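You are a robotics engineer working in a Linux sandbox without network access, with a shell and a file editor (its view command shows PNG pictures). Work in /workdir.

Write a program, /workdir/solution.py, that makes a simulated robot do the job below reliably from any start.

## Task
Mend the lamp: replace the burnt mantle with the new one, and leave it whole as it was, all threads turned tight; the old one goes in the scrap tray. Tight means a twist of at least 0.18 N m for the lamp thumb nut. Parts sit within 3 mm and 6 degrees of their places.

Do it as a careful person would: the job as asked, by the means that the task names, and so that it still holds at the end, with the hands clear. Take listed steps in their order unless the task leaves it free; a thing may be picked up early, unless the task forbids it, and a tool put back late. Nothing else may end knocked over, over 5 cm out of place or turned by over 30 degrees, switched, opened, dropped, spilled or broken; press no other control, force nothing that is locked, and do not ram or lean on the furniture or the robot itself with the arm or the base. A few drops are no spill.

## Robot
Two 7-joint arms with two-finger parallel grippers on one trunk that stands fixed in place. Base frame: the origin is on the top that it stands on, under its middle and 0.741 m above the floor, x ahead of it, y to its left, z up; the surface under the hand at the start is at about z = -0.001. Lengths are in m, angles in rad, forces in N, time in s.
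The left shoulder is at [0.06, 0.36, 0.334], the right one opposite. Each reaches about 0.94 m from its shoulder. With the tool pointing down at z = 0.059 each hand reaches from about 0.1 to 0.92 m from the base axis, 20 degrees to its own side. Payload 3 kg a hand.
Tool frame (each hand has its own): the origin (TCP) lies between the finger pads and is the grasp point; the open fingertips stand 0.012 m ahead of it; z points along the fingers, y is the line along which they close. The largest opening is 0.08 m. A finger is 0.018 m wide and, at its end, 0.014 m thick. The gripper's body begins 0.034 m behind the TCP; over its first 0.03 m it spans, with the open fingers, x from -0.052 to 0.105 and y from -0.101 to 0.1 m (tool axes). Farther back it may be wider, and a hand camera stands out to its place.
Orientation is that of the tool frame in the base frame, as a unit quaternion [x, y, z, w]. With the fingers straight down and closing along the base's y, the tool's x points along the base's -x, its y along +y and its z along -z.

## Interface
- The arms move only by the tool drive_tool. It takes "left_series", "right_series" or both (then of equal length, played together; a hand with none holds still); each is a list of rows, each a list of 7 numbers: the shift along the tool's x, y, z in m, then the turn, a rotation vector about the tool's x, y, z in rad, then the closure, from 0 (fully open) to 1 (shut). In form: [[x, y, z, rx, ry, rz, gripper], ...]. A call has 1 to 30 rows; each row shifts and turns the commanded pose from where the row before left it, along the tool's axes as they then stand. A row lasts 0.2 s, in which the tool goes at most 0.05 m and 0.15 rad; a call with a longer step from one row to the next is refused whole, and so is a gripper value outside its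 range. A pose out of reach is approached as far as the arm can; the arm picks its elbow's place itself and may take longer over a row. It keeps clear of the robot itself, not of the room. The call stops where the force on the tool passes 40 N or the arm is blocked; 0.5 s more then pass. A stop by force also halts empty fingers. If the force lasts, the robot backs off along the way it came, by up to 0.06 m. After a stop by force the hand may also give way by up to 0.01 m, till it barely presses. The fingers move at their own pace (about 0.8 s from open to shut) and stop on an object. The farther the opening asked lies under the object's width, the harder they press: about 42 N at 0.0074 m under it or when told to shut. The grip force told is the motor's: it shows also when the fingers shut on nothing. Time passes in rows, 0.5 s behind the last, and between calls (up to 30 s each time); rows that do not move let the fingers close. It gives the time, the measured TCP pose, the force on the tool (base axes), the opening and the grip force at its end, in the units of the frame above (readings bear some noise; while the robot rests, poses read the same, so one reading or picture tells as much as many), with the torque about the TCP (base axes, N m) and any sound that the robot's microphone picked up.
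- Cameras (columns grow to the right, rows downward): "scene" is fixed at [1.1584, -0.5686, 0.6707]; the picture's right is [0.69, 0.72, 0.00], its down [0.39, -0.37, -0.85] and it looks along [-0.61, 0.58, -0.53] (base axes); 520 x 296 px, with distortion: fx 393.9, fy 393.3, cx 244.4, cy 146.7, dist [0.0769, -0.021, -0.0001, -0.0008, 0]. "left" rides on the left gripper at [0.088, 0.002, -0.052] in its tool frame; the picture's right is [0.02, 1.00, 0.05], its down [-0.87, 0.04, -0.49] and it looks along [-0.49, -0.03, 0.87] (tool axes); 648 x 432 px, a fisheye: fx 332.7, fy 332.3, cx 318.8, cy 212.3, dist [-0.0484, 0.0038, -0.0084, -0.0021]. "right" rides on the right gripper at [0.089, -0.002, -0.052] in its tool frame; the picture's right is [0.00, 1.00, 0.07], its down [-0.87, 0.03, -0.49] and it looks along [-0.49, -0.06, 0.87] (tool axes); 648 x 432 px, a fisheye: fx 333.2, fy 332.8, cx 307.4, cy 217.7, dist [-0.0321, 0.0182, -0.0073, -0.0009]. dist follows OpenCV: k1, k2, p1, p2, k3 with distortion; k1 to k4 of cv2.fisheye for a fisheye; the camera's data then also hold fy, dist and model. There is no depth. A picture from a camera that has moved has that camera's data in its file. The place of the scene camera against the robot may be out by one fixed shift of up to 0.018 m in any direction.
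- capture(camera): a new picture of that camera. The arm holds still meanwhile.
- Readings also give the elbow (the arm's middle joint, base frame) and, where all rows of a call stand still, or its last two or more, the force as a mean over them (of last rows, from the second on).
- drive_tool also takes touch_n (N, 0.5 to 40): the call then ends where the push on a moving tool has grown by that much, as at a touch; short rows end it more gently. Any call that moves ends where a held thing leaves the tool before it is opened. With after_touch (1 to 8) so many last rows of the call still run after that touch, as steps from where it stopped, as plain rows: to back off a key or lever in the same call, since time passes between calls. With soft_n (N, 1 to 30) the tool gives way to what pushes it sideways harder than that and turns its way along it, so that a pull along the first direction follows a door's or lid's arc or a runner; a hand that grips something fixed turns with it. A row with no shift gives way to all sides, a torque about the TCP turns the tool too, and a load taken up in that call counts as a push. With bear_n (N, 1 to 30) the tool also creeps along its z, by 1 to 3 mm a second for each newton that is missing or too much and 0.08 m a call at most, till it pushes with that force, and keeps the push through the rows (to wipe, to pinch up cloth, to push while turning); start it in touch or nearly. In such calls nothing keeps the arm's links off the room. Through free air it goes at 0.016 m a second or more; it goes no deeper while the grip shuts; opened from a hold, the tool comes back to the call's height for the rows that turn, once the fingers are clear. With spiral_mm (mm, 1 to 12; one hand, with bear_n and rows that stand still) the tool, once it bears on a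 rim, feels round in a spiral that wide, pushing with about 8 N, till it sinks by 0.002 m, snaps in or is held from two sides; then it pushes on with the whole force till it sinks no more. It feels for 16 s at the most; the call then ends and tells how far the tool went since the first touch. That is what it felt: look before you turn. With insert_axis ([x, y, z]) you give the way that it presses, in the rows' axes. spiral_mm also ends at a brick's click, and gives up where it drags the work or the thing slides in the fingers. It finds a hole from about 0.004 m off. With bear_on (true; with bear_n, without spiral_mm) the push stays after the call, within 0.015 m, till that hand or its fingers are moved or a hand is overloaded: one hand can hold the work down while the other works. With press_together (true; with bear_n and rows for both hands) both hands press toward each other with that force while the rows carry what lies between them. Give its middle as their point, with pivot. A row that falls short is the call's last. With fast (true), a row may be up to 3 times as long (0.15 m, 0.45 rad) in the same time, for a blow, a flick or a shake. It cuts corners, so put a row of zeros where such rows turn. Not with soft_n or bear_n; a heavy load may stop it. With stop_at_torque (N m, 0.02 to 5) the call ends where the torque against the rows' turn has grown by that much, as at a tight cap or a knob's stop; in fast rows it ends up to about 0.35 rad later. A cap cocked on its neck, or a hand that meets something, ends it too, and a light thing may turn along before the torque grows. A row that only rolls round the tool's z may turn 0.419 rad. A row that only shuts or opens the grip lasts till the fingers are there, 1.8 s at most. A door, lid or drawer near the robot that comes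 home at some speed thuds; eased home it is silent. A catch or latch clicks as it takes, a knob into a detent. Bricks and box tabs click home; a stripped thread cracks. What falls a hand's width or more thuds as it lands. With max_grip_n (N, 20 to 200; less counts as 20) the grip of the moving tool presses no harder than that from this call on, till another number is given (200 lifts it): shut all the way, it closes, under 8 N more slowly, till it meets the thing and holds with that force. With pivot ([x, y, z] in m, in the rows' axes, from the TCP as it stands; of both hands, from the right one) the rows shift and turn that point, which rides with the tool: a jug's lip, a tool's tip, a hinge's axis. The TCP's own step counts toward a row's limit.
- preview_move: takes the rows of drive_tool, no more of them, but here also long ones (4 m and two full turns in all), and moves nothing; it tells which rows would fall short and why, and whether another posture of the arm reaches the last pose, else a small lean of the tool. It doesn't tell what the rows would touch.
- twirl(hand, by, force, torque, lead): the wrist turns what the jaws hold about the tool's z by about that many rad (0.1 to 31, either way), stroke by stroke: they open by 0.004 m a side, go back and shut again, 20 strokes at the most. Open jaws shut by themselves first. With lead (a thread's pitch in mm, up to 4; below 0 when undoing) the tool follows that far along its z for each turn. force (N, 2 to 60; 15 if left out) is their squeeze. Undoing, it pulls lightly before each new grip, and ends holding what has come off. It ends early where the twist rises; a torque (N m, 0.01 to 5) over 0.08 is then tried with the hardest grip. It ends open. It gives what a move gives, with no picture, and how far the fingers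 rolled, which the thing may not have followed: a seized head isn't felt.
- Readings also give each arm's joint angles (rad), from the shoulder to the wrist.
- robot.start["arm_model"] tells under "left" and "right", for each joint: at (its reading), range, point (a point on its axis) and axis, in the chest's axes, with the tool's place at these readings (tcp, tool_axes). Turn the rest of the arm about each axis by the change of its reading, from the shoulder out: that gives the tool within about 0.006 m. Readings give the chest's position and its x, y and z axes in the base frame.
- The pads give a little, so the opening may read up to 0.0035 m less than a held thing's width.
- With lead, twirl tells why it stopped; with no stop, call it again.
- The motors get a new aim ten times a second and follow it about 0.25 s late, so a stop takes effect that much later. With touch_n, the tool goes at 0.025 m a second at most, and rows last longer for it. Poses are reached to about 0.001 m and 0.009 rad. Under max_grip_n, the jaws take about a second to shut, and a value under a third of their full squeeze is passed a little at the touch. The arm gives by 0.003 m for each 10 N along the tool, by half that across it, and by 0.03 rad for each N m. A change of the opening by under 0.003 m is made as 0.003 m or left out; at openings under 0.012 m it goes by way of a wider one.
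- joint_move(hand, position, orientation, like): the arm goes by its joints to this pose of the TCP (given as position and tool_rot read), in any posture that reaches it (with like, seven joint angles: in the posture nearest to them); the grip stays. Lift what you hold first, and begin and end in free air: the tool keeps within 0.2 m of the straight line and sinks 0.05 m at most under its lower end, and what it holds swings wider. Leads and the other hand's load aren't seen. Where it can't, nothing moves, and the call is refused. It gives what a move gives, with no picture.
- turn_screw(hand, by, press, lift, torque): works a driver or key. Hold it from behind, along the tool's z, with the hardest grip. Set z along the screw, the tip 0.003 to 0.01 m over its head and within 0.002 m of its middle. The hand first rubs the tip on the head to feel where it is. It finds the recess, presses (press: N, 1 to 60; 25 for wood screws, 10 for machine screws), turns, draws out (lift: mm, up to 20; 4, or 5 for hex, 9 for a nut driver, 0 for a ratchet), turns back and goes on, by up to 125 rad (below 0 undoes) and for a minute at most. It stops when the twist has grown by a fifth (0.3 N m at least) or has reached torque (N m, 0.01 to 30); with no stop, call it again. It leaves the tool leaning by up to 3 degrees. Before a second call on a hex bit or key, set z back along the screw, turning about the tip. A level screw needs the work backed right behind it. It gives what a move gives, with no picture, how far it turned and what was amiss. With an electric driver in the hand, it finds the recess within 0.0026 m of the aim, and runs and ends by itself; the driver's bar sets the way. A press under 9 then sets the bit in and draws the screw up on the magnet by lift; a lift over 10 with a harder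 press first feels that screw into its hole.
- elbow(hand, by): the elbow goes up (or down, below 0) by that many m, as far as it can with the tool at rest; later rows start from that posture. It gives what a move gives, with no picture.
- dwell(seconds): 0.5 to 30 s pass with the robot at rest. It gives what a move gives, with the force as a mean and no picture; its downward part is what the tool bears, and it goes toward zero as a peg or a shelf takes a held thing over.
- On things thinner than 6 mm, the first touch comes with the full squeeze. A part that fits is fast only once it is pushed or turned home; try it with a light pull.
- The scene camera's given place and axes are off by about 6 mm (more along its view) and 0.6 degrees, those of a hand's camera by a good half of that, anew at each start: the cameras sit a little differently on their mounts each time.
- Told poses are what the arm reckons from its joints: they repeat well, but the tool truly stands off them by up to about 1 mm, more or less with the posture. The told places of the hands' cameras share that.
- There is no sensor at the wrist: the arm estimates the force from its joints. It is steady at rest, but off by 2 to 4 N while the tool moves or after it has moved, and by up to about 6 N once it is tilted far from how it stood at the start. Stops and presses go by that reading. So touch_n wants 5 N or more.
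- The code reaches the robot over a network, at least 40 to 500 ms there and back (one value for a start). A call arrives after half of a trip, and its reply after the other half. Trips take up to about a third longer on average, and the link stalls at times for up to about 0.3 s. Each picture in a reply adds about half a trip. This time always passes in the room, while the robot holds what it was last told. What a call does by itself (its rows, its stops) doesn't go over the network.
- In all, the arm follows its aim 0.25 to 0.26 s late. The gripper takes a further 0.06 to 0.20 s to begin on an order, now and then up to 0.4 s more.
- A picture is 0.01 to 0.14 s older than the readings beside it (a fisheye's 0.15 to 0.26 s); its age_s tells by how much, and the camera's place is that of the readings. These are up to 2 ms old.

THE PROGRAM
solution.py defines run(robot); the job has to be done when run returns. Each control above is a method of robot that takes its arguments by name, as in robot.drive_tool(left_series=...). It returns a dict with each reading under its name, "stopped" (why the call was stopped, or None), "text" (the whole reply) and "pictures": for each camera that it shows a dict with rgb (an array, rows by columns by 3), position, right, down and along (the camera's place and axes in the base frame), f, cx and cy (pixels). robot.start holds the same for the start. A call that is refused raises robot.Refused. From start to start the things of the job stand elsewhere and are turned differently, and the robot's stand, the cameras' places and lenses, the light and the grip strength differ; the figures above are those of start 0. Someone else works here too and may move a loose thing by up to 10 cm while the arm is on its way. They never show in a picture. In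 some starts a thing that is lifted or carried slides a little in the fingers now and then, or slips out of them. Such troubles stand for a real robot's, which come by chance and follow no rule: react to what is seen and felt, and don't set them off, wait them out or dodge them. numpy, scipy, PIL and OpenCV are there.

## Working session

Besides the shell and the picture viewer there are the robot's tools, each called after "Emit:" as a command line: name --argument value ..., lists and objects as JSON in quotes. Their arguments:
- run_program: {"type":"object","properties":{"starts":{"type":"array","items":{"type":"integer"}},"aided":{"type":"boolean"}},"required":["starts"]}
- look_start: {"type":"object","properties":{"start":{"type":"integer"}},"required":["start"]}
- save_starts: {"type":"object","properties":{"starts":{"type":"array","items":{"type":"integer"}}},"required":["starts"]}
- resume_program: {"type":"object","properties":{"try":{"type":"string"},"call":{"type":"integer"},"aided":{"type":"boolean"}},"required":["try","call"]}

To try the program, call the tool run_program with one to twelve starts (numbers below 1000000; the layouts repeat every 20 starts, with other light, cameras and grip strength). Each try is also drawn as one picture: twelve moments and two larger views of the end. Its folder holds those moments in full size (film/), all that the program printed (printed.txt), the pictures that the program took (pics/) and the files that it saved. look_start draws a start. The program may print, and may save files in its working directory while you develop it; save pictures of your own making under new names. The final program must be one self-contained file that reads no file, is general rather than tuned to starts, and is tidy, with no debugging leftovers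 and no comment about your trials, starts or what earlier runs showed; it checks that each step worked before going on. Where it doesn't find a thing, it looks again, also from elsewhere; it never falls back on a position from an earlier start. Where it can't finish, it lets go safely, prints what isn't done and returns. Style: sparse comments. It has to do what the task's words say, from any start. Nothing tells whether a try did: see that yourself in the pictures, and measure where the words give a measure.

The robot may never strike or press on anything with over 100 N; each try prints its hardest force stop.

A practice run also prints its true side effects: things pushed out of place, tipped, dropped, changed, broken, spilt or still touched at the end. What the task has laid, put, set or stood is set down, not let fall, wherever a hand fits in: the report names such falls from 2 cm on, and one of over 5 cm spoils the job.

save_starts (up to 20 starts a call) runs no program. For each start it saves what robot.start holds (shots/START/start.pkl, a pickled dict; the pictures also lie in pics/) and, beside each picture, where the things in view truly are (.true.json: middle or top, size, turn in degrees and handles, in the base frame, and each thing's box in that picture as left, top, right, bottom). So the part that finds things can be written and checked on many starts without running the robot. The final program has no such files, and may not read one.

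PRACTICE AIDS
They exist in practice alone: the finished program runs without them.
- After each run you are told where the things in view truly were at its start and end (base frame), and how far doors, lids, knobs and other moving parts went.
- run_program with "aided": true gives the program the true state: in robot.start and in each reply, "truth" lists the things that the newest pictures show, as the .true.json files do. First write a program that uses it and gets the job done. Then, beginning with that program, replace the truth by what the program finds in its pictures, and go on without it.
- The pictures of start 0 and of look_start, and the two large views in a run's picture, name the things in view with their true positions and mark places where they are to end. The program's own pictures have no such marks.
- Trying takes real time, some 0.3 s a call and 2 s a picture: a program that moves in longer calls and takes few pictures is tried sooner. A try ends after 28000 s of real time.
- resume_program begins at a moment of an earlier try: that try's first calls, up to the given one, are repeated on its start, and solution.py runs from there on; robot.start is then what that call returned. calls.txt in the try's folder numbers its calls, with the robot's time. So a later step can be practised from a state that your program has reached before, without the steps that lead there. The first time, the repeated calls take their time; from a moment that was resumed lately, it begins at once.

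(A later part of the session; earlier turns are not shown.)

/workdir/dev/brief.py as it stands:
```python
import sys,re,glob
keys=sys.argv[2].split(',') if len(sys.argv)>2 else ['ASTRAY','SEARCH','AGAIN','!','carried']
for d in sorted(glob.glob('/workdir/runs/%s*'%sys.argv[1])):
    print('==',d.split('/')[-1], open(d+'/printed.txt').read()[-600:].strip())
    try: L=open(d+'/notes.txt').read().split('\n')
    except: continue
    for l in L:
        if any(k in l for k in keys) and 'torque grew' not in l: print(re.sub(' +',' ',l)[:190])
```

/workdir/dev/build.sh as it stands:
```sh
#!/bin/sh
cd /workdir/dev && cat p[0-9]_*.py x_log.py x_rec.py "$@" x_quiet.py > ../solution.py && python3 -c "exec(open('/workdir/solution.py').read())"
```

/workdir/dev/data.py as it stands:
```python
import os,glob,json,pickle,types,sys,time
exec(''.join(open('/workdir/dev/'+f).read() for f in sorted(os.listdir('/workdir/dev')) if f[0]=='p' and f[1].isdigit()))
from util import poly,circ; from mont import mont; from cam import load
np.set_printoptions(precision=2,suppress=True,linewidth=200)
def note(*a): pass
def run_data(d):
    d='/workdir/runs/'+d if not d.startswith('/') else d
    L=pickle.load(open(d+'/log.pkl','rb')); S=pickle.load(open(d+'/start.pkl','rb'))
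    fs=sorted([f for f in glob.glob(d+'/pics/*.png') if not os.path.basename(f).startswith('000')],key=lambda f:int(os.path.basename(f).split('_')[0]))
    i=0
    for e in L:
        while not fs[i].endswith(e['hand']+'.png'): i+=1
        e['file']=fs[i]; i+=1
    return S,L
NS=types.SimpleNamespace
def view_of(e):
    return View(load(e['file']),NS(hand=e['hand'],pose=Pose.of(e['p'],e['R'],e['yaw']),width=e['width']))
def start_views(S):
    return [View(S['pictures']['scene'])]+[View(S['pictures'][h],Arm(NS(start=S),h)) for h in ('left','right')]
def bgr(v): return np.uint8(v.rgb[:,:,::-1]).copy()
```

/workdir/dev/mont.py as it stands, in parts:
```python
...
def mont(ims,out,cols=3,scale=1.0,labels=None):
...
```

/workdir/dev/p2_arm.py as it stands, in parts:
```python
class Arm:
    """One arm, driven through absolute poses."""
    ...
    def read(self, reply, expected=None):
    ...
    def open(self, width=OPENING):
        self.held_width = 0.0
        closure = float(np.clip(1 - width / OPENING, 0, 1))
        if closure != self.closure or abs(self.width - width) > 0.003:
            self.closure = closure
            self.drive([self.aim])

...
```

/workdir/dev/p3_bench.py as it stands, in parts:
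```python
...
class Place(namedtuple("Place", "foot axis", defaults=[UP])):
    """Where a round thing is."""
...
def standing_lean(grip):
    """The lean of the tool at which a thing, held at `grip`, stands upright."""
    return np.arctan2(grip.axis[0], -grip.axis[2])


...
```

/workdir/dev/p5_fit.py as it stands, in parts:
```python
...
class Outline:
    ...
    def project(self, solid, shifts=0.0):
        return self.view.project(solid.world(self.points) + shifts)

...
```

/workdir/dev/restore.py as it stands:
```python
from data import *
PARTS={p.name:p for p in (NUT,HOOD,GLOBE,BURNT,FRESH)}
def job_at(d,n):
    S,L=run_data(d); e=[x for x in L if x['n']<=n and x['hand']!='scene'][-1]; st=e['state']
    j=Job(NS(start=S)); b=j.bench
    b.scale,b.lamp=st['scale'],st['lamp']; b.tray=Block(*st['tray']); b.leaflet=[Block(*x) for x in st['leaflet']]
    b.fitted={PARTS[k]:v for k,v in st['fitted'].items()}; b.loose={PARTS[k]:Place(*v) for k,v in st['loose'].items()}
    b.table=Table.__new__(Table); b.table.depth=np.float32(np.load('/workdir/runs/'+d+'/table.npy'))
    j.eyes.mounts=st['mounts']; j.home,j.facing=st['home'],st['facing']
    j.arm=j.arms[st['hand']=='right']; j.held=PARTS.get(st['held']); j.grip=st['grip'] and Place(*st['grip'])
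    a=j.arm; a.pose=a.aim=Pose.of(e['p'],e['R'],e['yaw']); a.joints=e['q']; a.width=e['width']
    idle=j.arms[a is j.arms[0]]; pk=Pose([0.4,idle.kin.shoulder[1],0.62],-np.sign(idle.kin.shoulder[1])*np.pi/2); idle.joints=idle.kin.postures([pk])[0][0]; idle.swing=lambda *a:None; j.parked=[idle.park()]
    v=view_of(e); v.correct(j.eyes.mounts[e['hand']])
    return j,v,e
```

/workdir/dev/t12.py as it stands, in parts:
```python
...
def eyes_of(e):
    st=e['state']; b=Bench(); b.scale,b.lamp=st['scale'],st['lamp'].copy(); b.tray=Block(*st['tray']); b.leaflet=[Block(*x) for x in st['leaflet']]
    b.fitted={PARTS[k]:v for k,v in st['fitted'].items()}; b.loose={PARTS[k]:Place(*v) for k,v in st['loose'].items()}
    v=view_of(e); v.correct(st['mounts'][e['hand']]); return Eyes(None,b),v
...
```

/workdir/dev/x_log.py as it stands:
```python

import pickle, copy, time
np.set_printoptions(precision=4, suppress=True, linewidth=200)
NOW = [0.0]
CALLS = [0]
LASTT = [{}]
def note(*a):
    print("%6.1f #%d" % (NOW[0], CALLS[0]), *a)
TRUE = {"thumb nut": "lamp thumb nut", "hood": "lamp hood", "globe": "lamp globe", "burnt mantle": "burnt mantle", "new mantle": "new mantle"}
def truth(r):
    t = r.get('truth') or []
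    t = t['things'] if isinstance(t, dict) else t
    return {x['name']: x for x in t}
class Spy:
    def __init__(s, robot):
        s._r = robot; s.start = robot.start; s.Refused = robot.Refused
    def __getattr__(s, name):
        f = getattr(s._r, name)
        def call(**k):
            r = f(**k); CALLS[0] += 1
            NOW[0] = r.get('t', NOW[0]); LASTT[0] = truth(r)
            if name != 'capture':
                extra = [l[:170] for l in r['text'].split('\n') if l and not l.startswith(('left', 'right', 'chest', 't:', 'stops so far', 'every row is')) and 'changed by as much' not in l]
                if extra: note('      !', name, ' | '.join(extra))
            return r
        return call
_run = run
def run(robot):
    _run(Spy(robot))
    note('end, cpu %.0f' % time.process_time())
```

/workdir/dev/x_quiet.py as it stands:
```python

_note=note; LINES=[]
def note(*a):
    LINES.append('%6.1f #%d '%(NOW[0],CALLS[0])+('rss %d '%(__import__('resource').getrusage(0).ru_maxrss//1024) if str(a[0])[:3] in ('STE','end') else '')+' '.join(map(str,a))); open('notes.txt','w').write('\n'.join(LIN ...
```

Emit:
run_program --starts '[500,501,502,513,514,515,516,517,518,519,520,521]'

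```text
start 500: the program ran to its end; ended at 760 s after 577 calls; force stops 0; side effects: none; picture: runs/048_start500/film.png
truly, at the start (base frame, m): paraffin lamp middle [0.543, 0.052, 0.09], turned 66.0 degrees; new mantle middle [0.633, -0.098, 0.019], turned -12.0 degrees; lamp globe middle [0.54, 0.045, 0.111], turned 66.0 degrees; lamp hood middle [0.54, 0.045, 0.156], turned 66.0 degrees; lamp thumb nut middle [0.54, 0.045, 0.179], turned 66.0 degrees; burnt mantle middle [0.54, 0.045, 0.112], turned 66.0 degrees; scrap top [0.836, 0.051, 0.002], turned -8.0 degrees; leaflet middle [0.518, 0.32, 0.141], turned 0.0 degrees
truly, at the end (base frame, m): paraffin lamp middle [0.541, 0.052, 0.09], turned 73.0 degrees; new mantle middle [0.539, 0.044, 0.112], turned -28.0 degrees; lamp globe middle [0.538, 0.044, 0.111], turned -71.0 degrees; lamp hood middle [0.538, 0.044, 0.156], turned 84.0 degrees; lamp thumb nut middle [0.539, 0.044, 0.179], turned -16.0 degrees; burnt mantle middle [0.819, 0.046, 0.023], turned 52.0 degrees; scrap top [0.836, 0.051, 0.002], turned -8.0 degrees; leaflet middle [0.518, 0.32, 0.141], turned 0.0 degrees

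start 501: the program ran to its end; ended at 546 s after 377 calls; force stops 0; side effects: none; picture: runs/048_start501/film.png
truly, at the start (base frame, m): paraffin lamp middle [0.462, -0.045, 0.1], turned 136.0 degrees; new mantle middle [0.596, -0.028, 0.022], turned 108.0 degrees; lamp globe middle [0.468, -0.051, 0.122], turned 136.0 degrees; lamp hood middle [0.468, -0.051, 0.171], turned 136.0 degrees; lamp thumb nut middle [0.468, -0.051, 0.197], turned -2.0 degrees; burnt mantle middle [0.468, -0.051, 0.123], turned 136.0 degrees; scrap top [0.205, -0.068, 0.004], turned 160.0 degrees; leaflet middle [0.429, -0.332, 0.127], turned 170.0 degrees
truly, at the end (base frame, m): paraffin lamp middle [0.462, -0.044, 0.1], turned 140.0 degrees; new mantle middle [0.47, -0.05, 0.123], turned 76.0 degrees; lamp globe middle [0.469, -0.05, 0.122], turned -177.0 degrees; lamp hood middle [0.47, -0.05, 0.171], turned 139.0 degrees; lamp thumb nut middle [0.469, -0.05, 0.196], turned -50.0 degrees; burnt mantle middle [0.195, -0.053, 0.026], turned 124.0 degrees; scrap top [0.205, -0.068, 0.004], turned 160.0 degrees; leaflet middle [0.429, -0.332, 0.127], turned 170.0 degrees

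start 502: the program ran to its end; ended at 594 s after 421 calls; force stops 0; side effects: none; picture: runs/048_start502/film.png
truly, at the start (base frame, m): paraffin lamp middle [0.468, 0.099, 0.096], turned -178.0 degrees; new mantle middle [0.73, -0.014, 0.02], turned 75.0 degrees; lamp globe middle [0.477, 0.099, 0.118], turned -178.0 degrees; lamp hood middle [0.477, 0.099, 0.166], turned -178.0 degrees; lamp thumb nut middle [0.477, 0.099, 0.191], turned -178.0 degrees; burnt mantle middle [0.477, 0.099, 0.119], turned -178.0 degrees; scrap top [0.287, -0.048, 0.001], turned 177.0 degrees; leaflet middle [0.57, -0.214, 0.133], turned -180.0 degrees
truly, at the end (base frame, m): paraffin lamp middle [0.469, 0.1, 0.096], turned -178.0 degrees; new mantle middle [0.479, 0.101, 0.119], turned 6.0 degrees; lamp globe middle [0.479, 0.1, 0.118], turned -152.0 degrees; lamp hood middle [0.479, 0.1, 0.166], turned -144.0 degrees; lamp thumb nut middle [0.478, 0.1, 0.191], turned -132.0 degrees; burnt mantle middle [0.276, -0.033, 0.023], turned -146.0 degrees; scrap top [0.287, -0.048, 0.001], turned 177.0 degrees; leaflet middle [0.57, -0.214, 0.133], turned -180.0 degrees; scrap tray middle [0.287, -0.048, 0.011], turned 177.0 degrees

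start 513: the program ran to its end; ended at 661 s after 435 calls; force stops 0; side effects: none; picture: runs/048_start513/film.png
truly, at the start (base frame, m): paraffin lamp middle [0.515, 0.009, 0.103], turned -23.0 degrees; new mantle middle [0.33, 0.025, 0.022], turned -41.0 degrees; lamp globe middle [0.506, 0.012, 0.127], turned -23.0 degrees; lamp hood middle [0.506, 0.012, 0.178], turned -23.0 degrees; lamp thumb nut middle [0.506, 0.012, 0.204], turned -23.0 degrees; burnt mantle middle [0.506, 0.012, 0.128], turned -23.0 degrees; scrap top [0.758, 0.12, 0.002], turned 23.0 degrees; leaflet middle [0.481, 0.337, 0.132], turned 12.0 degrees
truly, at the end (base frame, m): paraffin lamp middle [0.514, 0.009, 0.103], turned -24.0 degrees; new mantle middle [0.506, 0.012, 0.128], turned -22.0 degrees; lamp globe middle [0.507, 0.013, 0.127], turned -153.0 degrees; lamp hood middle [0.506, 0.013, 0.178], turned -67.0 degrees; lamp thumb nut middle [0.506, 0.013, 0.204], turned -37.0 degrees; burnt mantle middle [0.755, 0.131, 0.025], turned 179.0 degrees; scrap top [0.758, 0.12, 0.002], turned 23.0 degrees; leaflet middle [0.481, 0.337, 0.132], turned 12.0 degrees

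start 514: the program ran to its end; ended at 613 s after 411 calls; force stops 0; side effects: none; picture: runs/048_start514/film.png
truly, at the start (base frame, m): paraffin lamp middle [0.588, -0.045, 0.091], turned -43.0 degrees; new mantle middle [0.433, -0.139, 0.018], turned 73.0 degrees; lamp globe middle [0.581, -0.04, 0.112], turned -43.0 degrees; lamp hood middle [0.581, -0.04, 0.158], turned -43.0 degrees; lamp thumb nut middle [0.581, -0.04, 0.183], turned -130.0 degrees; burnt mantle middle [0.581, -0.04, 0.113], turned -43.0 degrees; scrap top [0.801, 0.065, 0.001], turned 8.0 degrees; leaflet middle [0.462, 0.229, 0.133], turned 8.0 degrees; scrap tray middle [0.801, 0.065, 0.011], turned 8.0 degrees
truly, at the end (base frame, m): paraffin lamp middle [0.587, -0.046, 0.091], turned -40.0 degrees; new mantle middle [0.58, -0.04, 0.113], turned 92.0 degrees; lamp globe middle [0.58, -0.04, 0.112], turned 166.0 degrees; lamp hood middle [0.58, -0.04, 0.158], turned -5.0 degrees; lamp thumb nut middle [0.58, -0.04, 0.181], turned 116.0 degrees; burnt mantle middle [0.795, 0.067, 0.022], turned -99.0 degrees; scrap top [0.801, 0.065, 0.001], turned 8.0 degrees; leaflet middle [0.462, 0.229, 0.133], turned 8.0 degrees; scrap tray middle [0.801, 0.065, 0.011], turned 8.0 degrees

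start 515: the program ran to its end; ended at 686 s after 395 calls; force stops 0; side effects: none; picture: runs/048_start515/film.png
truly, at the start (base frame, m): paraffin lamp middle [0.608, 0.087, 0.091], turned 53.0 degrees; new mantle middle [0.515, -0.105, 0.019], turned 113.0 degrees; lamp globe middle [0.603, 0.081, 0.112], turned 53.0 degrees; lamp hood middle [0.603, 0.081, 0.156], turned 53.0 degrees; lamp thumb nut middle [0.603, 0.081, 0.179], turned 53.0 degrees; burnt mantle middle [0.603, 0.081, 0.113], turned 53.0 degrees; scrap top [0.796, 0.093, 0.003], turned 4.0 degrees; leaflet middle [0.559, 0.288, 0.13], turned 12.0 degrees
truly, at the end (base frame, m): paraffin lamp middle [0.611, 0.083, 0.091], turned 39.0 degrees; new mantle middle [0.604, 0.077, 0.113], turned 121.0 degrees; lamp globe middle [0.603, 0.078, 0.112], turned -68.0 degrees; lamp hood middle [0.604, 0.078, 0.156], turned 47.0 degrees; lamp thumb nut middle [0.604, 0.078, 0.179], turned 104.0 degrees; burnt mantle middle [0.794, 0.089, 0.023], turned -109.0 degrees; scrap top [0.796, 0.093, 0.003], turned 4.0 degrees; leaflet middle [0.559, 0.288, 0.13], turned 12.0 degrees; scrap tray middle [0.796, 0.093, 0.012], turned 4.0 degrees

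start 516: the program ran to its end; ended at 677 s after 381 calls; force stops 0; side effects: none; picture: runs/048_start516/film.png
truly, at the start (base frame, m): paraffin lamp middle [0.562, -0.139, 0.101], turned -25.0 degrees; new mantle middle [0.403, -0.169, 0.019], turned -141.0 degrees; lamp globe middle [0.553, -0.135, 0.125], turned -25.0 degrees; lamp hood middle [0.553, -0.135, 0.176], turned -25.0 degrees; lamp thumb nut middle [0.553, -0.135, 0.203], turned 71.0 degrees; burnt mantle middle [0.553, -0.135, 0.126], turned -25.0 degrees; scrap top [0.777, 0.15, 0.0], turned 1.0 degrees; leaflet middle [0.455, 0.186, 0.126], turned 8.0 degrees
truly, at the end (base frame, m): paraffin lamp middle [0.566, -0.143, 0.101], turned -40.0 degrees; new mantle middle [0.559, -0.136, 0.126], turned -144.0 degrees; lamp globe middle [0.559, -0.136, 0.125], turned -57.0 degrees; lamp hood middle [0.559, -0.137, 0.176], turned 147.0 degrees; lamp thumb nut middle [0.558, -0.136, 0.203], turned 145.0 degrees; burnt mantle middle [0.797, 0.144, 0.013], turned -112.0 degrees; scrap top [0.778, 0.142, 0.0], turned 2.0 degrees

start 517: the program ran to its end; ended at 695 s after 436 calls; force stops 0; side effects: none; picture: runs/048_start517/film.png
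truly, at the start (base frame, m): paraffin lamp middle [0.659, -0.111, 0.098], turned -2.0 degrees; new mantle middle [0.462, -0.179, 0.018], turned -64.0 degrees; lamp globe middle [0.65, -0.111, 0.121], turned -2.0 degrees; lamp hood middle [0.65, -0.111, 0.171], turned -2.0 degrees; lamp thumb nut middle [0.65, -0.111, 0.197], turned 80.0 degrees; burnt mantle middle [0.65, -0.111, 0.122], turned -2.0 degrees; scrap top [0.855, 0.069, -0.001], turned 13.0 degrees; leaflet middle [0.525, 0.136, 0.135], turned -3.0 degrees
truly, at the end (base frame, m): paraffin lamp middle [0.66, -0.113, 0.098], turned -4.0 degrees; new mantle middle [0.651, -0.111, 0.122], turned -76.0 degrees; lamp globe middle [0.651, -0.112, 0.121], turned -168.0 degrees; lamp hood middle [0.651, -0.112, 0.171], turned 65.0 degrees; lamp thumb nut middle [0.65, -0.112, 0.197], turned -129.0 degrees; burnt mantle middle [0.884, 0.046, 0.012], turned 29.0 degrees; scrap top [0.865, 0.047, -0.001], turned 5.0 degrees; leaflet middle [0.525, 0.136, 0.135], turned -3.0 degrees

start 518: the program ran to its end; ended at 710 s after 412 calls; force stops 0; side effects: none; picture: runs/048_start518/film.png
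truly, at the start (base frame, m): paraffin lamp middle [0.496, -0.072, 0.097], turned 44.0 degrees; new mantle middle [0.246, -0.192, 0.016], turned 75.0 degrees; lamp globe middle [0.489, -0.078, 0.121], turned 44.0 degrees; lamp hood middle [0.489, -0.078, 0.172], turned 44.0 degrees; lamp thumb nut middle [0.489, -0.078, 0.198], turned 44.0 degrees; burnt mantle middle [0.489, -0.078, 0.122], turned 44.0 degrees; scrap top [0.729, 0.048, -0.004], turned -3.0 degrees; leaflet middle [0.498, 0.269, 0.134], turned 6.0 degrees
truly, at the end (base frame, m): paraffin lamp middle [0.496, -0.071, 0.097], turned 43.0 degrees; new mantle middle [0.488, -0.077, 0.122], turned 131.0 degrees; lamp globe middle [0.488, -0.077, 0.121], turned 33.0 degrees; lamp hood middle [0.488, -0.078, 0.172], turned 115.0 degrees; lamp thumb nut middle [0.489, -0.078, 0.198], turned -112.0 degrees; burnt mantle middle [0.728, 0.052, 0.02], turned -9.0 degrees; scrap top [0.73, 0.048, -0.004], turned -3.0 degrees

start 519: the program ran to its end; ended at 697 s after 471 calls; force stops 0; side effects: none; picture: runs/048_start519/film.png
truly, at the start (base frame, m): paraffin lamp middle [0.188, 0.129, 0.085], turned -62.0 degrees; new mantle middle [0.067, 0.24, 0.013], turned 2.0 degrees; lamp globe middle [0.184, 0.137, 0.106], turned -62.0 degrees; lamp hood middle [0.184, 0.137, 0.151], turned -62.0 degrees; lamp thumb nut middle [0.184, 0.137, 0.175], turned -73.0 degrees; burnt mantle middle [0.184, 0.137, 0.107], turned -62.0 degrees; scrap top [0.349, -0.1, -0.004], turned -92.0 degrees; leaflet middle [0.572, 0.272, 0.122], turned -104.0 degrees
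truly, at the end (base frame, m): paraffin lamp middle [0.188, 0.13, 0.085], turned -67.0 degrees; new mantle middle [0.185, 0.139, 0.107], turned -5.0 degrees; lamp globe middle [0.184, 0.138, 0.106], turned -57.0 degrees; lamp hood middle [0.184, 0.138, 0.151], turned -161.0 degrees; lamp thumb nut middle [0.184, 0.138, 0.174], turned -163.0 degrees; burnt mantle middle [0.349, -0.091, 0.017], turned -28.0 degrees; scrap top [0.349, -0.1, -0.004], turned -92.0 degrees

start 520: the program ran to its end; ended at 662 s after 451 calls; force stops 0; side effects: none; picture: runs/048_start520/film.png
truly, at the start (base frame, m): paraffin lamp middle [0.543, 0.052, 0.09], turned 66.0 degrees; new mantle middle [0.633, -0.098, 0.019], turned -12.0 degrees; lamp globe middle [0.54, 0.045, 0.111], turned 66.0 degrees; lamp hood middle [0.54, 0.045, 0.156], turned 66.0 degrees; lamp thumb nut middle [0.54, 0.045, 0.179], turned 66.0 degrees; burnt mantle middle [0.54, 0.045, 0.112], turned 66.0 degrees; scrap top [0.836, 0.051, 0.002], turned -8.0 degrees; leaflet middle [0.518, 0.32, 0.141], turned 0.0 degrees
truly, at the end (base frame, m): paraffin lamp middle [0.546, 0.054, 0.09], turned 61.0 degrees; new mantle middle [0.542, 0.046, 0.112], turned -1.0 degrees; lamp globe middle [0.542, 0.047, 0.111], turned 78.0 degrees; lamp hood middle [0.542, 0.047, 0.156], turned 122.0 degrees; lamp thumb nut middle [0.542, 0.047, 0.179], turned -132.0 degrees; burnt mantle middle [0.818, 0.042, 0.023], turned -177.0 degrees; scrap top [0.836, 0.051, 0.002], turned -8.0 degrees; leaflet middle [0.518, 0.32, 0.141], turned 0.0 degrees

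start 521: the program ran to its end; ended at 550 s after 362 calls; force stops 0; side effects: none; picture: runs/048_start521/film.png
truly, at the start (base frame, m): paraffin lamp middle [0.462, -0.045, 0.1], turned 136.0 degrees; new mantle middle [0.596, -0.027, 0.022], turned 108.0 degrees; lamp globe middle [0.468, -0.051, 0.122], turned 136.0 degrees; lamp hood middle [0.468, -0.051, 0.171], turned 136.0 degrees; lamp thumb nut middle [0.468, -0.051, 0.197], turned -2.0 degrees; burnt mantle middle [0.468, -0.051, 0.123], turned 136.0 degrees; scrap top [0.205, -0.068, 0.004], turned 160.0 degrees; leaflet middle [0.429, -0.332, 0.127], turned 170.0 degrees
truly, at the end (base frame, m): paraffin lamp middle [0.464, -0.045, 0.1], turned 131.0 degrees; new mantle middle [0.47, -0.052, 0.123], turned 68.0 degrees; lamp globe middle [0.47, -0.052, 0.122], turned 175.0 degrees; lamp hood middle [0.47, -0.052, 0.171], turned -173.0 degrees; lamp thumb nut middle [0.47, -0.052, 0.196], turned -70.0 degrees; burnt mantle middle [0.202, -0.071, 0.026], turned 139.0 degrees; scrap top [0.205, -0.068, 0.004], turned 160.0 degrees; leaflet middle [0.429, -0.332, 0.127], turned 170.0 degrees
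```

```bash
cd /workdir/dev && python3 brief.py '048*' 'ASTRAY,SEARCH,AGAIN,!,MISSED,REFUSED' | cut -c1-160; cat > twists.py <<'EOF'
import glob,re,sys
for d in sorted(glob.glob('/workdir/runs/%s*'%sys.argv[1])):
    N=open(d+'/notes.txt').read()
    print(d.split('start')[-1],' '.join(('u' if a[0]=='-' else '')+b for a,b in re.findall(r'twist (\S+): (\S+)',N)),'| shorts',N.count(' short '),'carry',N.count('carried'), re.findall(r'rss (\d+) end, cpu (\d+)',N))
EOF
python3 twists.py 048
```

```text
== 048_start500 
== 048_start501 
== 048_start502 
== 048_start513 
== 048_start514 
== 048_start515 
 375.6 #207 SEARCH globe
 454.5 #245 ! drive_tool stopped in row 4 (left hand): the held thing left the tool; the commanded pose is now the measured one
 458.4 #249 AGAIN hood
== 048_start516 
== 048_start517 
 345.9 #213 REFUSED it found no way there; nothing moved [0.049 0.339 0.033 1.386 0.759 1.595 1.325] [ 0.4216 1.2949 0.1691 0.9049 0.4486 0.2423 -3.0363]
 365.4 #216 ASTRAY [0.8396 0.06 0.0791] [ 0.244 1.351 0.45 0.916 -0.183 0.222 -2.681] [ 0.4216 1.2949 0.1691 0.9049 0.4486 0.2423 -3.0363]
== 048_start518 
 484.9 #278 ! drive_tool stopped in row 4 (right hand): the held thing left the tool; the commanded pose is now the measured one
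 488.8 #282 AGAIN hood
== 048_start519 
== 048_start520 
== 048_start521 
500 u-0.01 0.16 0.21 0.32 | shorts 19 carry 4 [('353', '74')]
501 u-0.02 0.29 | shorts 4 carry 3 [('384', '65')]
502 u-0.03 0.17 0.39 | shorts 4 carry 5 [('352', '66')]
513 u0.03 0.20 0.24 | shorts 4 carry 3 [('359', '67')]
514 u0.06 0.03 -0.03 -0.04 0.19 0.29 | shorts 4 carry 4 [('381', '65')]
515 u0.03 0.17 0.37 | shorts 4 carry 0 [('356', '85')]
516 u0.03 0.04 0.33 | shorts 4 carry 0 [('339', '62')]
517 u0.03 0.43 | shorts 4 carry 13 [('398', '72')]
518 u-0.03 0.30 | shorts 4 carry 0 [('340', '66')]
519 u0.01 0.01 0.01 0.45 | shorts 7 carry 21 [('399', '71')]
520 u-0.01 -0.01 0.01 0.23 0.34 | shorts 4 carry 0 [('340', '66')]
521 u0.02 0.22 0.23 | shorts 4 carry 0 [('339', '61')]
```

```bash
cd /workdir/runs && for s in 500 501 502 513 514 521; do echo == $s; grep -h "twist\|lamp off" 048_start$s/notes.txt | tail -n +3 | sed 's/  */ /g' | cut -c1-120; done; grep -h "STEP\| short \|touch" 048_start500/notes.txt | sed 's/  */ /g' | cut -c1-100 | sed -n '14,70p'
```

```text
== 500
 696.1 #520 twisted [ 0.3702 -0.0565 -0.8208] 0.0251 [-1.4 -3.7 11.7] [-0.17 0.26 0.36]
 697.7 #521 twist 0.30: 0.16
 708.4 #532 twisted [ 2.932 -0.1774 -1.5535] 0.0244 [ 3.7 -2.8 10.4] [-0.04 0.27 0.38]
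 709.8 #533 twist 0.30: 0.21
 719.4 #542 twisted [ 1.3049 0.3943 -1.4797] 0.0248 [-0.1 -0.2 9.5] [-0.19 -0.21 0.49]
 720.8 #543 twist 0.30: 0.32
 731.3 #552 lamp off [-0.0073 -0.0042 0. ] -0.40818530717958623
 755.9 #575 lamp off [0.0012 0.0005 0. ] -0.1399999999999988
== 501
 503.5 #341 twisted [ 0.5576 0.2692 -0.9997] 0.027 [1.3 2.4 8.7] [0.26 0.2 0.24]
 504.9 #342 twist 0.30: 0.29
 516.9 #353 lamp off [-0.0033 0.0008 0. ] 0.3200000000000003
 541.6 #375 lamp off [-0.0013 -0.0014 0. ] -0.06000000000000005
== 502
 531.2 #362 twisted [ 0.1788 -0.6583 -0.629 ] 0.027 [-0.3 -0.1 11.4] [0.07 0.18 0.2 ]
 532.8 #363 twist 0.30: 0.17
 544.6 #376 twisted [ 0.6167 -0.604 -0.8145] 0.0265 [-5.5 0.7 12.5] [ 0.08 -0.1 0.42]
 545.9 #377 twist 0.30: 0.39
 559.5 #390 lamp off [-0.0021 -0.0004 0. ] 0.7549999999999999
 590.2 #419 lamp off [-0.0009 -0.001 0. ] -0.08499999999999996
== 513
 596.8 #381 twisted [ 1.968 -0.233 -0.736] 0.0292 [0.3 1.5 9.8] [-0.28 -0.41 0.31]
 598.4 #382 twist 0.30: 0.20
 609.9 #393 twisted [ 0.6467 -0.6484 -0.7828] 0.0289 [-3.7 1.5 12. ] [ 0.06 -0.04 0.35]
 611.4 #394 twist 0.30: 0.24
 627.0 #407 lamp off [-0.0039 0.0004 0. ] 0.37999999999999945
 657.0 #433 lamp off [-0.0001 -0.0005 0. ] -0.04999999999999982
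== 514
 523.6 #333 twisted [ 0.5429 -0.5609 -0.8546] 0.0255 [-3.9 3.4 10.4] [-0.1 -0.29 -0.06]
 525.0 #334 twist 0.30: 0.03
 535.3 #344 twisted [ 0.3975 -0.6449 -0.123 ] 0.0257 [-3. 3.4 12.5] [-0.04 -0.11 -0.07]
 537.0 #345 twist 0.30: -0.03
 546.1 #354 twisted [ 0.6198 -0.4885 0.1697] 0.0251 [-2.7 2.6 10.5] [-0.13 -0.27 -0.05]
 547.7 #355 twist 0.30: -0.04
 557.9 #365 twisted [ 0.2131 -0.3256 -0.4701] 0.0254 [-5.2 5.5 10.8] [-0.12 -0.27 0.13]
 559.4 #366 twist 0.30: 0.19
 567.9 #374 twisted [-0.4453 -1.1433 -1.1782] 0.0252 [-5.1 0.3 9.1] [-0.3 -0.13 0.25]
 569.4 #375 twist 0.30: 0.29
 580.1 #384 lamp off [-0.0035 -0.0072 0. ] 0.4250000000000007
 608.5 #409 lamp off [0.0012 0.0001 0. ] -0.08999999999999941
== 521
 515.5 #331 twisted [ 0.6341 0.2657 -1.1486] 0.027 [-4.2 5.6 10.2] [-0.31 0.14 0.26]
 517.1 #332 twist 0.30: 0.22
 530.7 #346 twisted [ 0.6544 -0.5028 -1.25 ] 0.027 [-5. 6.6 10.6] [-0.26 0.26 0.15]
 532.1 #347 twist 0.30: 0.23
 546.9 #360 lamp off [-0.0012 0.0007 0. ] 0.17999999999999972
 351.0 #235 touch 55.3 mm [-0.1023 -0.1261] [-1.2 0.8 1.2] 0.0238
 352.6 #238 short 55.2 1
 358.2 #244 touch 55.2 mm [-0.1581 -0.547 ] [-0.3 -1.6 0.3] 0.0238
 359.8 #247 short 52.0 2
 366.1 #253 touch 45.6 mm [-0.1498 -0.1362] [-0.2 -0.7 1.2] 0.0238
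 367.6 #256 short 45.5 3
 371.2 #259 touch 45.6 mm [0.1641 0.2648] [-0.9 -0.2 1.3] 0.0238
 372.8 #262 short 45.5 4
 378.6 #268 touch 45.4 mm [ 0.4881 -0.1285] [0.5 0. 0.2] 0.0238
 380.2 #271 short 42.2 5
 385.8 #277 touch 45.6 mm [-0.161 -0.1454] [-0.5 1.7 -0.1] 0.0238
 387.3 #280 short 45.6 6
 393.3 #286 touch 45.5 mm [-0.8437 0.129 ] [-2.9 0.5 0.9] 0.0238
 394.8 #289 short 45.6 7
 400.7 #295 touch 45.5 mm [-1.0236 -0.3563] [-1.7 -0.1 -0.2] 0.0238
 402.3 #298 short 45.9 8
 406.6 #302 touch 46.0 mm [-0.5362 0.0828] [-3. -1. 0.6] 0.0238
 408.2 #305 short 46.1 9
 411.7 #308 touch 45.9 mm [-0.5785 -0.7427] [-1.7 -1.6 1.2] 0.0238
 413.3 #311 short 46.4 10
 419.2 #317 touch 46.4 mm [ 0.0838 -0.4575] [-1. -1.4 0. ] 0.0234
 420.7 #320 short 46.0 11
 425.9 #325 touch 45.8 mm [-0.158 -0.9428] [ 0.7 -1.1 -0.1] 0.0234
 427.4 #328 short 46.0 12
 430.9 #331 touch 45.8 mm [ 0.5202 -0.2593] [-0.4 -1.9 0.1] 0.0234
 432.5 #334 short 45.9 13
 438.6 #340 touch 45.4 mm [0.2913 0.1187] [1.3 0.4 1.2] 0.0234
 440.2 #343 short 45.4 14
 447.0 #349 touch 35.7 mm [0.3955 0.4586] [ 1.7 3.2 -1.1] 0.0234
 449.6 #351 touch 26.5 mm [0.1955 0.2586] [2.9 3.1 0.3] 0.0234
 452.4 #353 touch 14.6 mm [-0.1045 -0.2414] [ 2.8 2.8 -0.3] 0.0234
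 454.4 #355 touch 9.0 mm [-0.0045 -0.1414] [ 2.1 3.3 -0.2] 0.0234
 457.0 #357 touch 0.7 mm [ 0.2955 -0.3414] [2.4 3. 1.1] 0.0234
 457.0 #358 short 0.7 15
 460.3 #361 rss 340 STEP fitting the globe
 500.6 #385 touch -0.1 mm [-0.2787 0.9704] [-0.7 0.1 2.3] 0.0548
 500.6 #386 short -0.1 0
 504.2 #389 rss 340 STEP fitting the hood
 529.7 #408 touch 13.1 mm [ 0.926 -0.0709] [-1.3 -0.4 0.9] 0.0353
 531.8 #410 touch 11.9 mm [ 0.726 -0.1709] [ 0.3 0.3 -0.9] 0.0353
 534.6 #412 touch -0.6 mm [-0.274 0.3291] [-1. -0.6 0.4] 0.0356
 534.6 #413 short -0.2 0
 537.6 #416 rss 340 STEP fitting the thumb nut
 562.4 #432 touch 0.8 mm [-0.1661 0.3498] [-0.3 0.7 0.4] 0.0248
 562.4 #433 short 0.9 0
 571.8 #437 rss 340 STEP tightening the thumb nut
 721.7 #544 rss 340 STEP checking the lamp
```

```bash
cd /workdir/runs && for d in 034*; do echo $d $(grep -h "lamp off" $d/notes.txt | sed 's/.*\] //' | cut -c1-5); done; grep -h -A48 "STEP fitting the new" 048_start500/notes.txt | grep -v "choice\|travel" | sed 's/  */ /g' | cut -c1-130; ls 048_start500/pics | sed -n '95,125p' | grep png | tr '\n' ' '
```

```text
034_start402 0.129
034_start403 0.004
034_start404 0.765 -0.06
034_start405 0.134
034_start406 0.015
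034_start407 0.129
034_start408 -0.04
034_start409 0.160
034_start410 -0.02
034_start411 -8.88
034_start412 0.040
034_start419 -0.02 -0.00 0.115 -0.04
 318.6 #204 rss 329 STEP fitting the new mantle
 323.1 #208 part new mantle 0.65 [ 0.6332 -0.0984 0.0002] [0. 0. 1.]
 330.0 #214 hold new mantle 0.0238 [-1.4 1.2 1. ]
 331.4 #216 held new mantle 0.72 [ 0.0645 0.0664 -0.5128] [0.0001 0.5907]
 334.5 #220 held new mantle 0.70 [0.0244 0.0632 0.2395] [-0.0003 0.7188]
 334.5 #220 lamp 0.79 [0.79 0. ] [ 0.1802 -0.2228 0. 0. 0. ]
 339.6 #225 touch 89.9 mm [0.1885 0.8734] [0.4 0.9 0.5] 0.0238
 340.4 #226 nudge 86.8 mm [-0.3 0.2 1. ]
 344.6 #227 touch 55.6 mm [ 0.2885 -0.6266] [-0.5 0.5 1.5] 0.0238
 345.4 #228 nudge 55.6 mm [-2.6 -0.7 8.1]
 346.1 #230 held new mantle 0.66 [-1.4602 -0.1785 -0.6916] [-0.0006 0.8548]
 346.1 #230 held new mantle 0.70 [-0.9491 -0.1725 -0.6597] [-0.0005 2.8416]
 346.1 #230 lamp 0.78 [0.7806 0. ] [-0.0298 0.1297 0. 0. 0. ]
 346.1 #230 short 55.6 0
 351.0 #235 touch 55.3 mm [-0.1023 -0.1261] [-1.2 0.8 1.2] 0.0238
 351.8 #236 nudge 55.3 mm [-3.4 -2.4 7.9]
 352.6 #238 held new mantle 0.73 [0.0733 0.1068 0.145 ] [-0.0074 1.1375]
 352.6 #238 lamp 0.78 [0.7781 0. ] [0.0716 0.2131 0. 0. 0. ]
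 352.6 #238 short 55.2 1
 358.2 #244 touch 55.2 mm [-0.1581 -0.547 ] [-0.3 -1.6 0.3] 0.0238
 359.0 #245 nudge 55.2 mm [-3.1 -4.1 7.8]
 359.8 #247 held new mantle 0.66 [-0.0901 -0.1487 -0.2402] [-0.0046 0.5542]
 359.8 #247 lamp 0.81 [0.8082 0. ] [-0.0614 -0.0582 0. 0. 0. ]
 359.8 #247 short 52.0 2
 366.1 #253 touch 45.6 mm [-0.1498 -0.1362] [-0.2 -0.7 1.2] 0.0238
 366.9 #254 nudge 45.7 mm [-3. -4.1 7.5]
 367.6 #256 held new mantle 0.50 [0.214 0.1376 0.2969] [ 0.0047 -1.0969]
 367.6 #256 held new mantle 0.42 [0.4995 0.1356 0.3716] [0.0008 0.1323]
 367.6 #256 held new mantle 0.50 [0.2312 0.1403 0.2928] [ 0.0047 -1.0826]
 367.6 #256 held new mantle 0.42 [0.5063 0.1312 0.3659] [0.0009 0.1198]
 367.6 #256 held new mantle 0.50 [0.1335 0.1282 0.3572] [ 0.0017 -1.1121]
 367.6 #256 lamp 0.62 [0.7955 0.2116] [0.0282 0.1575 0. 0. 0. ]
 367.6 #256 short 45.5 3
 371.2 #259 touch 45.6 mm [0.1641 0.2648] [-0.9 -0.2 1.3] 0.0238
 372.0 #260 nudge 45.5 mm [-2.8 -1.6 7.5]
 372.8 #262 held new mantle 0.49 [0.534 0.1146 0.3614] [ 0.0026 -1.1522]
 372.8 #262 held new mantle 0.42 [1.422 0.1144 0.5115] [0.0012 2.4406]
 372.8 #262 held new mantle 0.49 [0.5348 0.1153 0.3595] [ 0.0025 -1.1338]
 372.8 #262 held new mantle 0.41 [0.8252 0.1132 0.4714] [0.0006 0.2168]
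 372.8 #262 held new mantle 0.49 [0.5707 0.108 0.3328] [ 0.0023 -1.1152]
 372.8 #262 lamp 0.65 [0.8048 0.2665] [-0.0874 0.1243 0. 0. 0. ]
 372.8 #262 short 45.5 4
 378.6 #268 touch 45.4 mm [ 0.4881 -0.1285] [0.5 0. 0.2] 0.0238
 379.4 #269 nudge 45.4 mm [ 0.1 -1.9 7.1]
 380.2 #271 held new mantle 0.37 [-0.0912 -0.0367 -0.0183] [-0.0026 0.0258]
292_right.png 298_right.png 308_right.png 317_right.png 326_right.png 336_right.png 343_right.png 349_right.png 359_right.png 367_right.png 373_right.png 382_right.png 398_right.png 401_right.png 407_right.png 
```

```bash
cd /workdir/runs; ls 048_start500/pics | grep png | tr '\n' ' ' | sed 's/_right.png//g'; cat ../dev/mont.py ../dev/crop.py; grep -n "def twist_nut" -A20 ../dev/p7_job.py | head -5
```

```text
000_left.png 000 000_scene.png 001_scene.png 002_left.png 003 007_left.png 008 011_left.png 013 018 022 026 029 033 037 043 054 064 073 086 097 106 117 130 146 161 166 172 177 185 189 195 200 206 210 215 221 228 232 237 242 250 254 265 273 283 292 298 308 317 326 336 343 349 359 367 373 382 398 401 407 410 416 420 428 431 436 441 446 456 459 464 471 474 477 481 483 493 503 514 521 532 539 547 558 572 584 595 598 601 603 616 619 622 625 import sys,cv2,numpy as np
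def mont(ims,out,cols=3,scale=1.0,labels=None):
    ims=[cv2.resize(i,None,fx=scale,fy=scale,interpolation=cv2.INTER_CUBIC if scale>1 else cv2.INTER_AREA) for i in ims]
    h=max(i.shape[0] for i in ims);w=max(i.shape[1] for i in ims)
    rows=(len(ims)+cols-1)//cols
    M=np.zeros((rows*h,cols*w,3),np.uint8)
    for k,i in enumerate(ims):
        r,c=divmod(k,cols);M[r*h:r*h+i.shape[0],c*w:c*w+i.shape[1]]=i
        if labels: cv2.putText(M,str(labels[k]),(c*w+3,r*h+14),0,0.45,(0,255,255),1)
    cv2.imwrite(out,M)
if __name__=='__main__':
    out,cols,scale,flip=sys.argv[1],int(sys.argv[2]),float(sys.argv[3]),int(sys.argv[4])
    ims=[cv2.imread(f) for f in sys.argv[5:]]
    if flip: ims=[i[::-1,::-1] for i in ims]
    mont(ims,out,cols,scale,[f.split('/')[-1] for f in sys.argv[5:]])
from t12 import *
TRUE = {"nut": "lamp thumb nut", "hood": "lamp hood", "globe": "lamp globe", "burnt": "burnt mantle", "new": "new mantle"}
S,L=run_data(sys.argv[1]); ims=[]; lab=[]
for spec in sys.argv[2:]:
    nm,a,b=spec.split(':')
    for e in L:
        t=e['T'].get(TRUE[nm])
        if int(a)<=e['n']<=int(b) and t and not e['held']:
            ey,v=eyes_of(e); m=np.array(t['centre']); c=v.project(m).astype(int); h=int({'globe':0.06,'hood':0.06,'nut':0.025}.get(nm,0.035)/v.pixel_size(m))
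            x0,y0=np.clip(c[0]-h,0,648-2*h),np.clip(c[1]-h,0,432-2*h); ims.append(cv2.resize(bgr(v)[y0:y0+2*h,x0:x0+2*h],(180,180),interpolation=cv2.INTER_CUBIC)); lab.append(e['n'])
mont(ims[:18],'/tmp/a.png',6,1,lab)
437:    def twist_nut(self, *angles):
438-        """Turn firmly, bearing the lamp down, until the nut resists; gives the twist felt at the end."""
439-        arm, sense = self.arm, np.sign(angles[0])
440-        rest = arm.torque[2]
441-        arm.shut(200)
```

```bash
cd /workdir/dev && cat t12.py | head -30; cat > /tmp/b.py <<'EOF'
from t12 import *
S,L=run_data('048_start500'); ims=[]; lab=[]
for e in L:
    if e['held']=='new mantle':
        g=Place(*e['grip']); print(e['n'],np.round(1e3*g.foot,1),'%.1f'%np.degrees(standing_lean(g)),end=' | ')
        if e['n'] in (216,220,230,247,256,297,333,358):
            ey,v=eyes_of(e); im=bgr(v).copy(); c=v.project(e['p']+e['R']@np.array([-0.006,0,0.01])).astype(int); h=75
            ims.append(cv2.resize(im[c[1]-h:c[1]+h,c[0]-h:c[0]+h],(300,300),interpolation=cv2.INTER_CUBIC)); lab.append(e['n'])
mont(ims,'/tmp/a.png',4,1,lab)
EOF
cp /tmp/b.py t20.py; ./py t20.py
```

```text
from restore import *
import data
np.set_printoptions(precision=2,suppress=True,linewidth=220)
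def eyes_of(e):
    st=e['state']; b=Bench(); b.scale,b.lamp=st['scale'],st['lamp'].copy(); b.tray=Block(*st['tray']); b.leaflet=[Block(*x) for x in st['leaflet']]
    b.fitted={PARTS[k]:v for k,v in st['fitted'].items()}; b.loose={PARTS[k]:Place(*v) for k,v in st['loose'].items()}
    v=view_of(e); v.correct(st['mounts'][e['hand']]); return Eyes(None,b),v
def after_fit(runs):
    for d in runs:
        S,L=run_data(d)
        for a,e in zip(L,L[1:]):
            if a['held'] and not e['held'] and ('put_on' in a['tag'] or 'start_nut' in a['tag']): yield d,PARTS[a['held']],e
def best(ey,v,part,first=False):
    b=ey.bench; out=[]
    for h in np.arange(0, b.scale * (ROD_TOP - part.seat) + 0.01, 0.02):
        b.fitted[part]=h*UP; f=ey.fit_lamp(v,b.lamp); out.append((f.scores[-1],1e3*f.x[4]) if f else (0,0))
        if first: break
    return max(out)
RUNS=sorted(sum((glob.glob('/workdir/runs/%s_*'%r) for r in ('018','019','024','026')),[]))
if __name__=='__main__':
    old=FORMS[FRESH]; W=(1,1)
    for d,part,e in after_fit(RUNS):
        if part is not FRESH: continue
        r=[]
        for form in (old, Form(SOCK,W,[(41,10.3,W),(39.9,4.25,DARK),(0,10.3,W)]), Form(SOCK,(1,2),[(41,10.3,ANY),(39.9,4.25,DARK),(0,10.3,W)])):
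            FORMS[FRESH]=form; ey,v=eyes_of(e); r+=best(ey,v,part,True)
        print(d[-3:],np.array(r))
216 [-20.4   0.   23.4] 44.9 | 220 [-20.2   0.   23.3] 44.6 | 230 [-20.    0.1  23.5] 44.3 | 238 [-19.8  -0.1  23.8] 41.4 | 247 [-19.5  -0.1  24.1] 40.9 | 256 [-19.5  -0.1  24. ] 40.6 | 262 [-19.6  -0.1  24. ] 41.1 | 271 [-19.5  -0.   24. ] 41.7 | 280 [-19.5  -0.   23.9] 41.7 | 289 [-19.5  -0.1  24. ] 41.5 | 298 [-19.4   0.1  24.1] 41.4 | 305 [-19.5   0.   24.2] 41.2 | 311 [-19.3  -0.1  24.1] 41.0 | 320 [-19.    0.   23.9] 41.2 | 328 [-19.1   0.   24. ] 41.0 | 334 [-19.1   0.1  23.9] 41.3 | 343 [-19.1   0.3  23.8] 41.4 | 358 [-19.2   0.2  23.6] 41.6 | 
```

View /tmp/a.png

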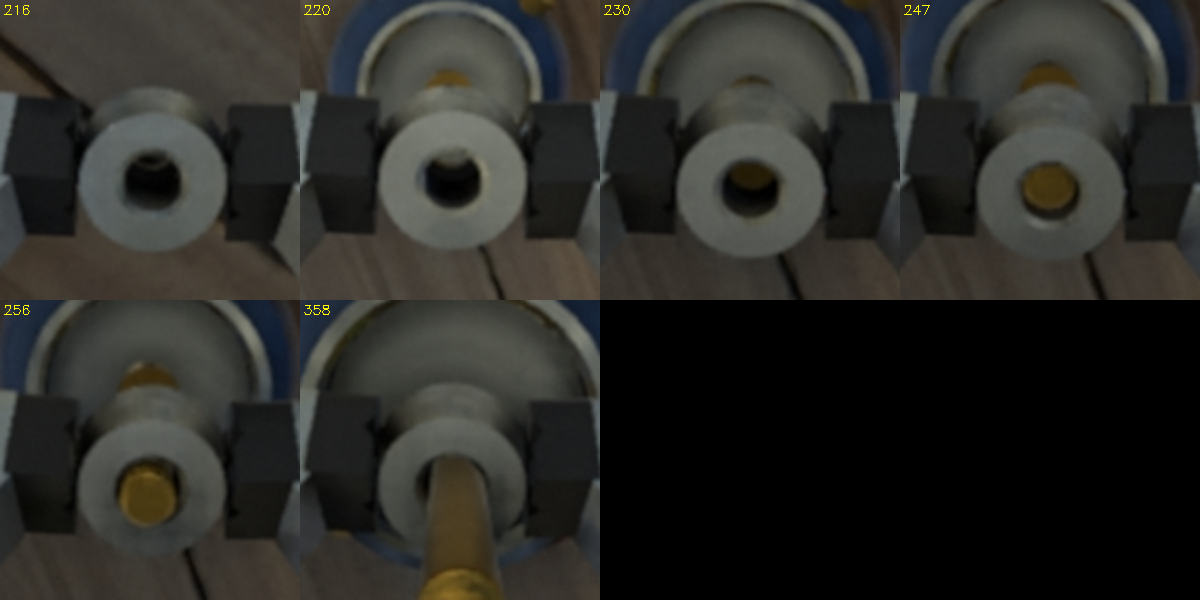

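```bash
cd /workdir/dev && cat > x_yaw.py <<'EOF'

_roll = Arm.roll
def roll(a, angle, *p, **k):
    r = _roll(a, angle, *p, **k); T = LASTT[0]
    if a.closure == 1 and 'paraffin lamp' in T and 'lamp thumb nut' in T:
        l = T['paraffin lamp']['yaw']
        note('   Y %.2f' % angle, 'nut %d lamp %d' % ((T['lamp thumb nut']['yaw'] - l + 180) % 360 - 180, l), a.width, a.force[2], a.torque[2])
    return r
Arm.roll = roll
EOF
./build.sh x_yaw.py
```

```text
(no output)
```

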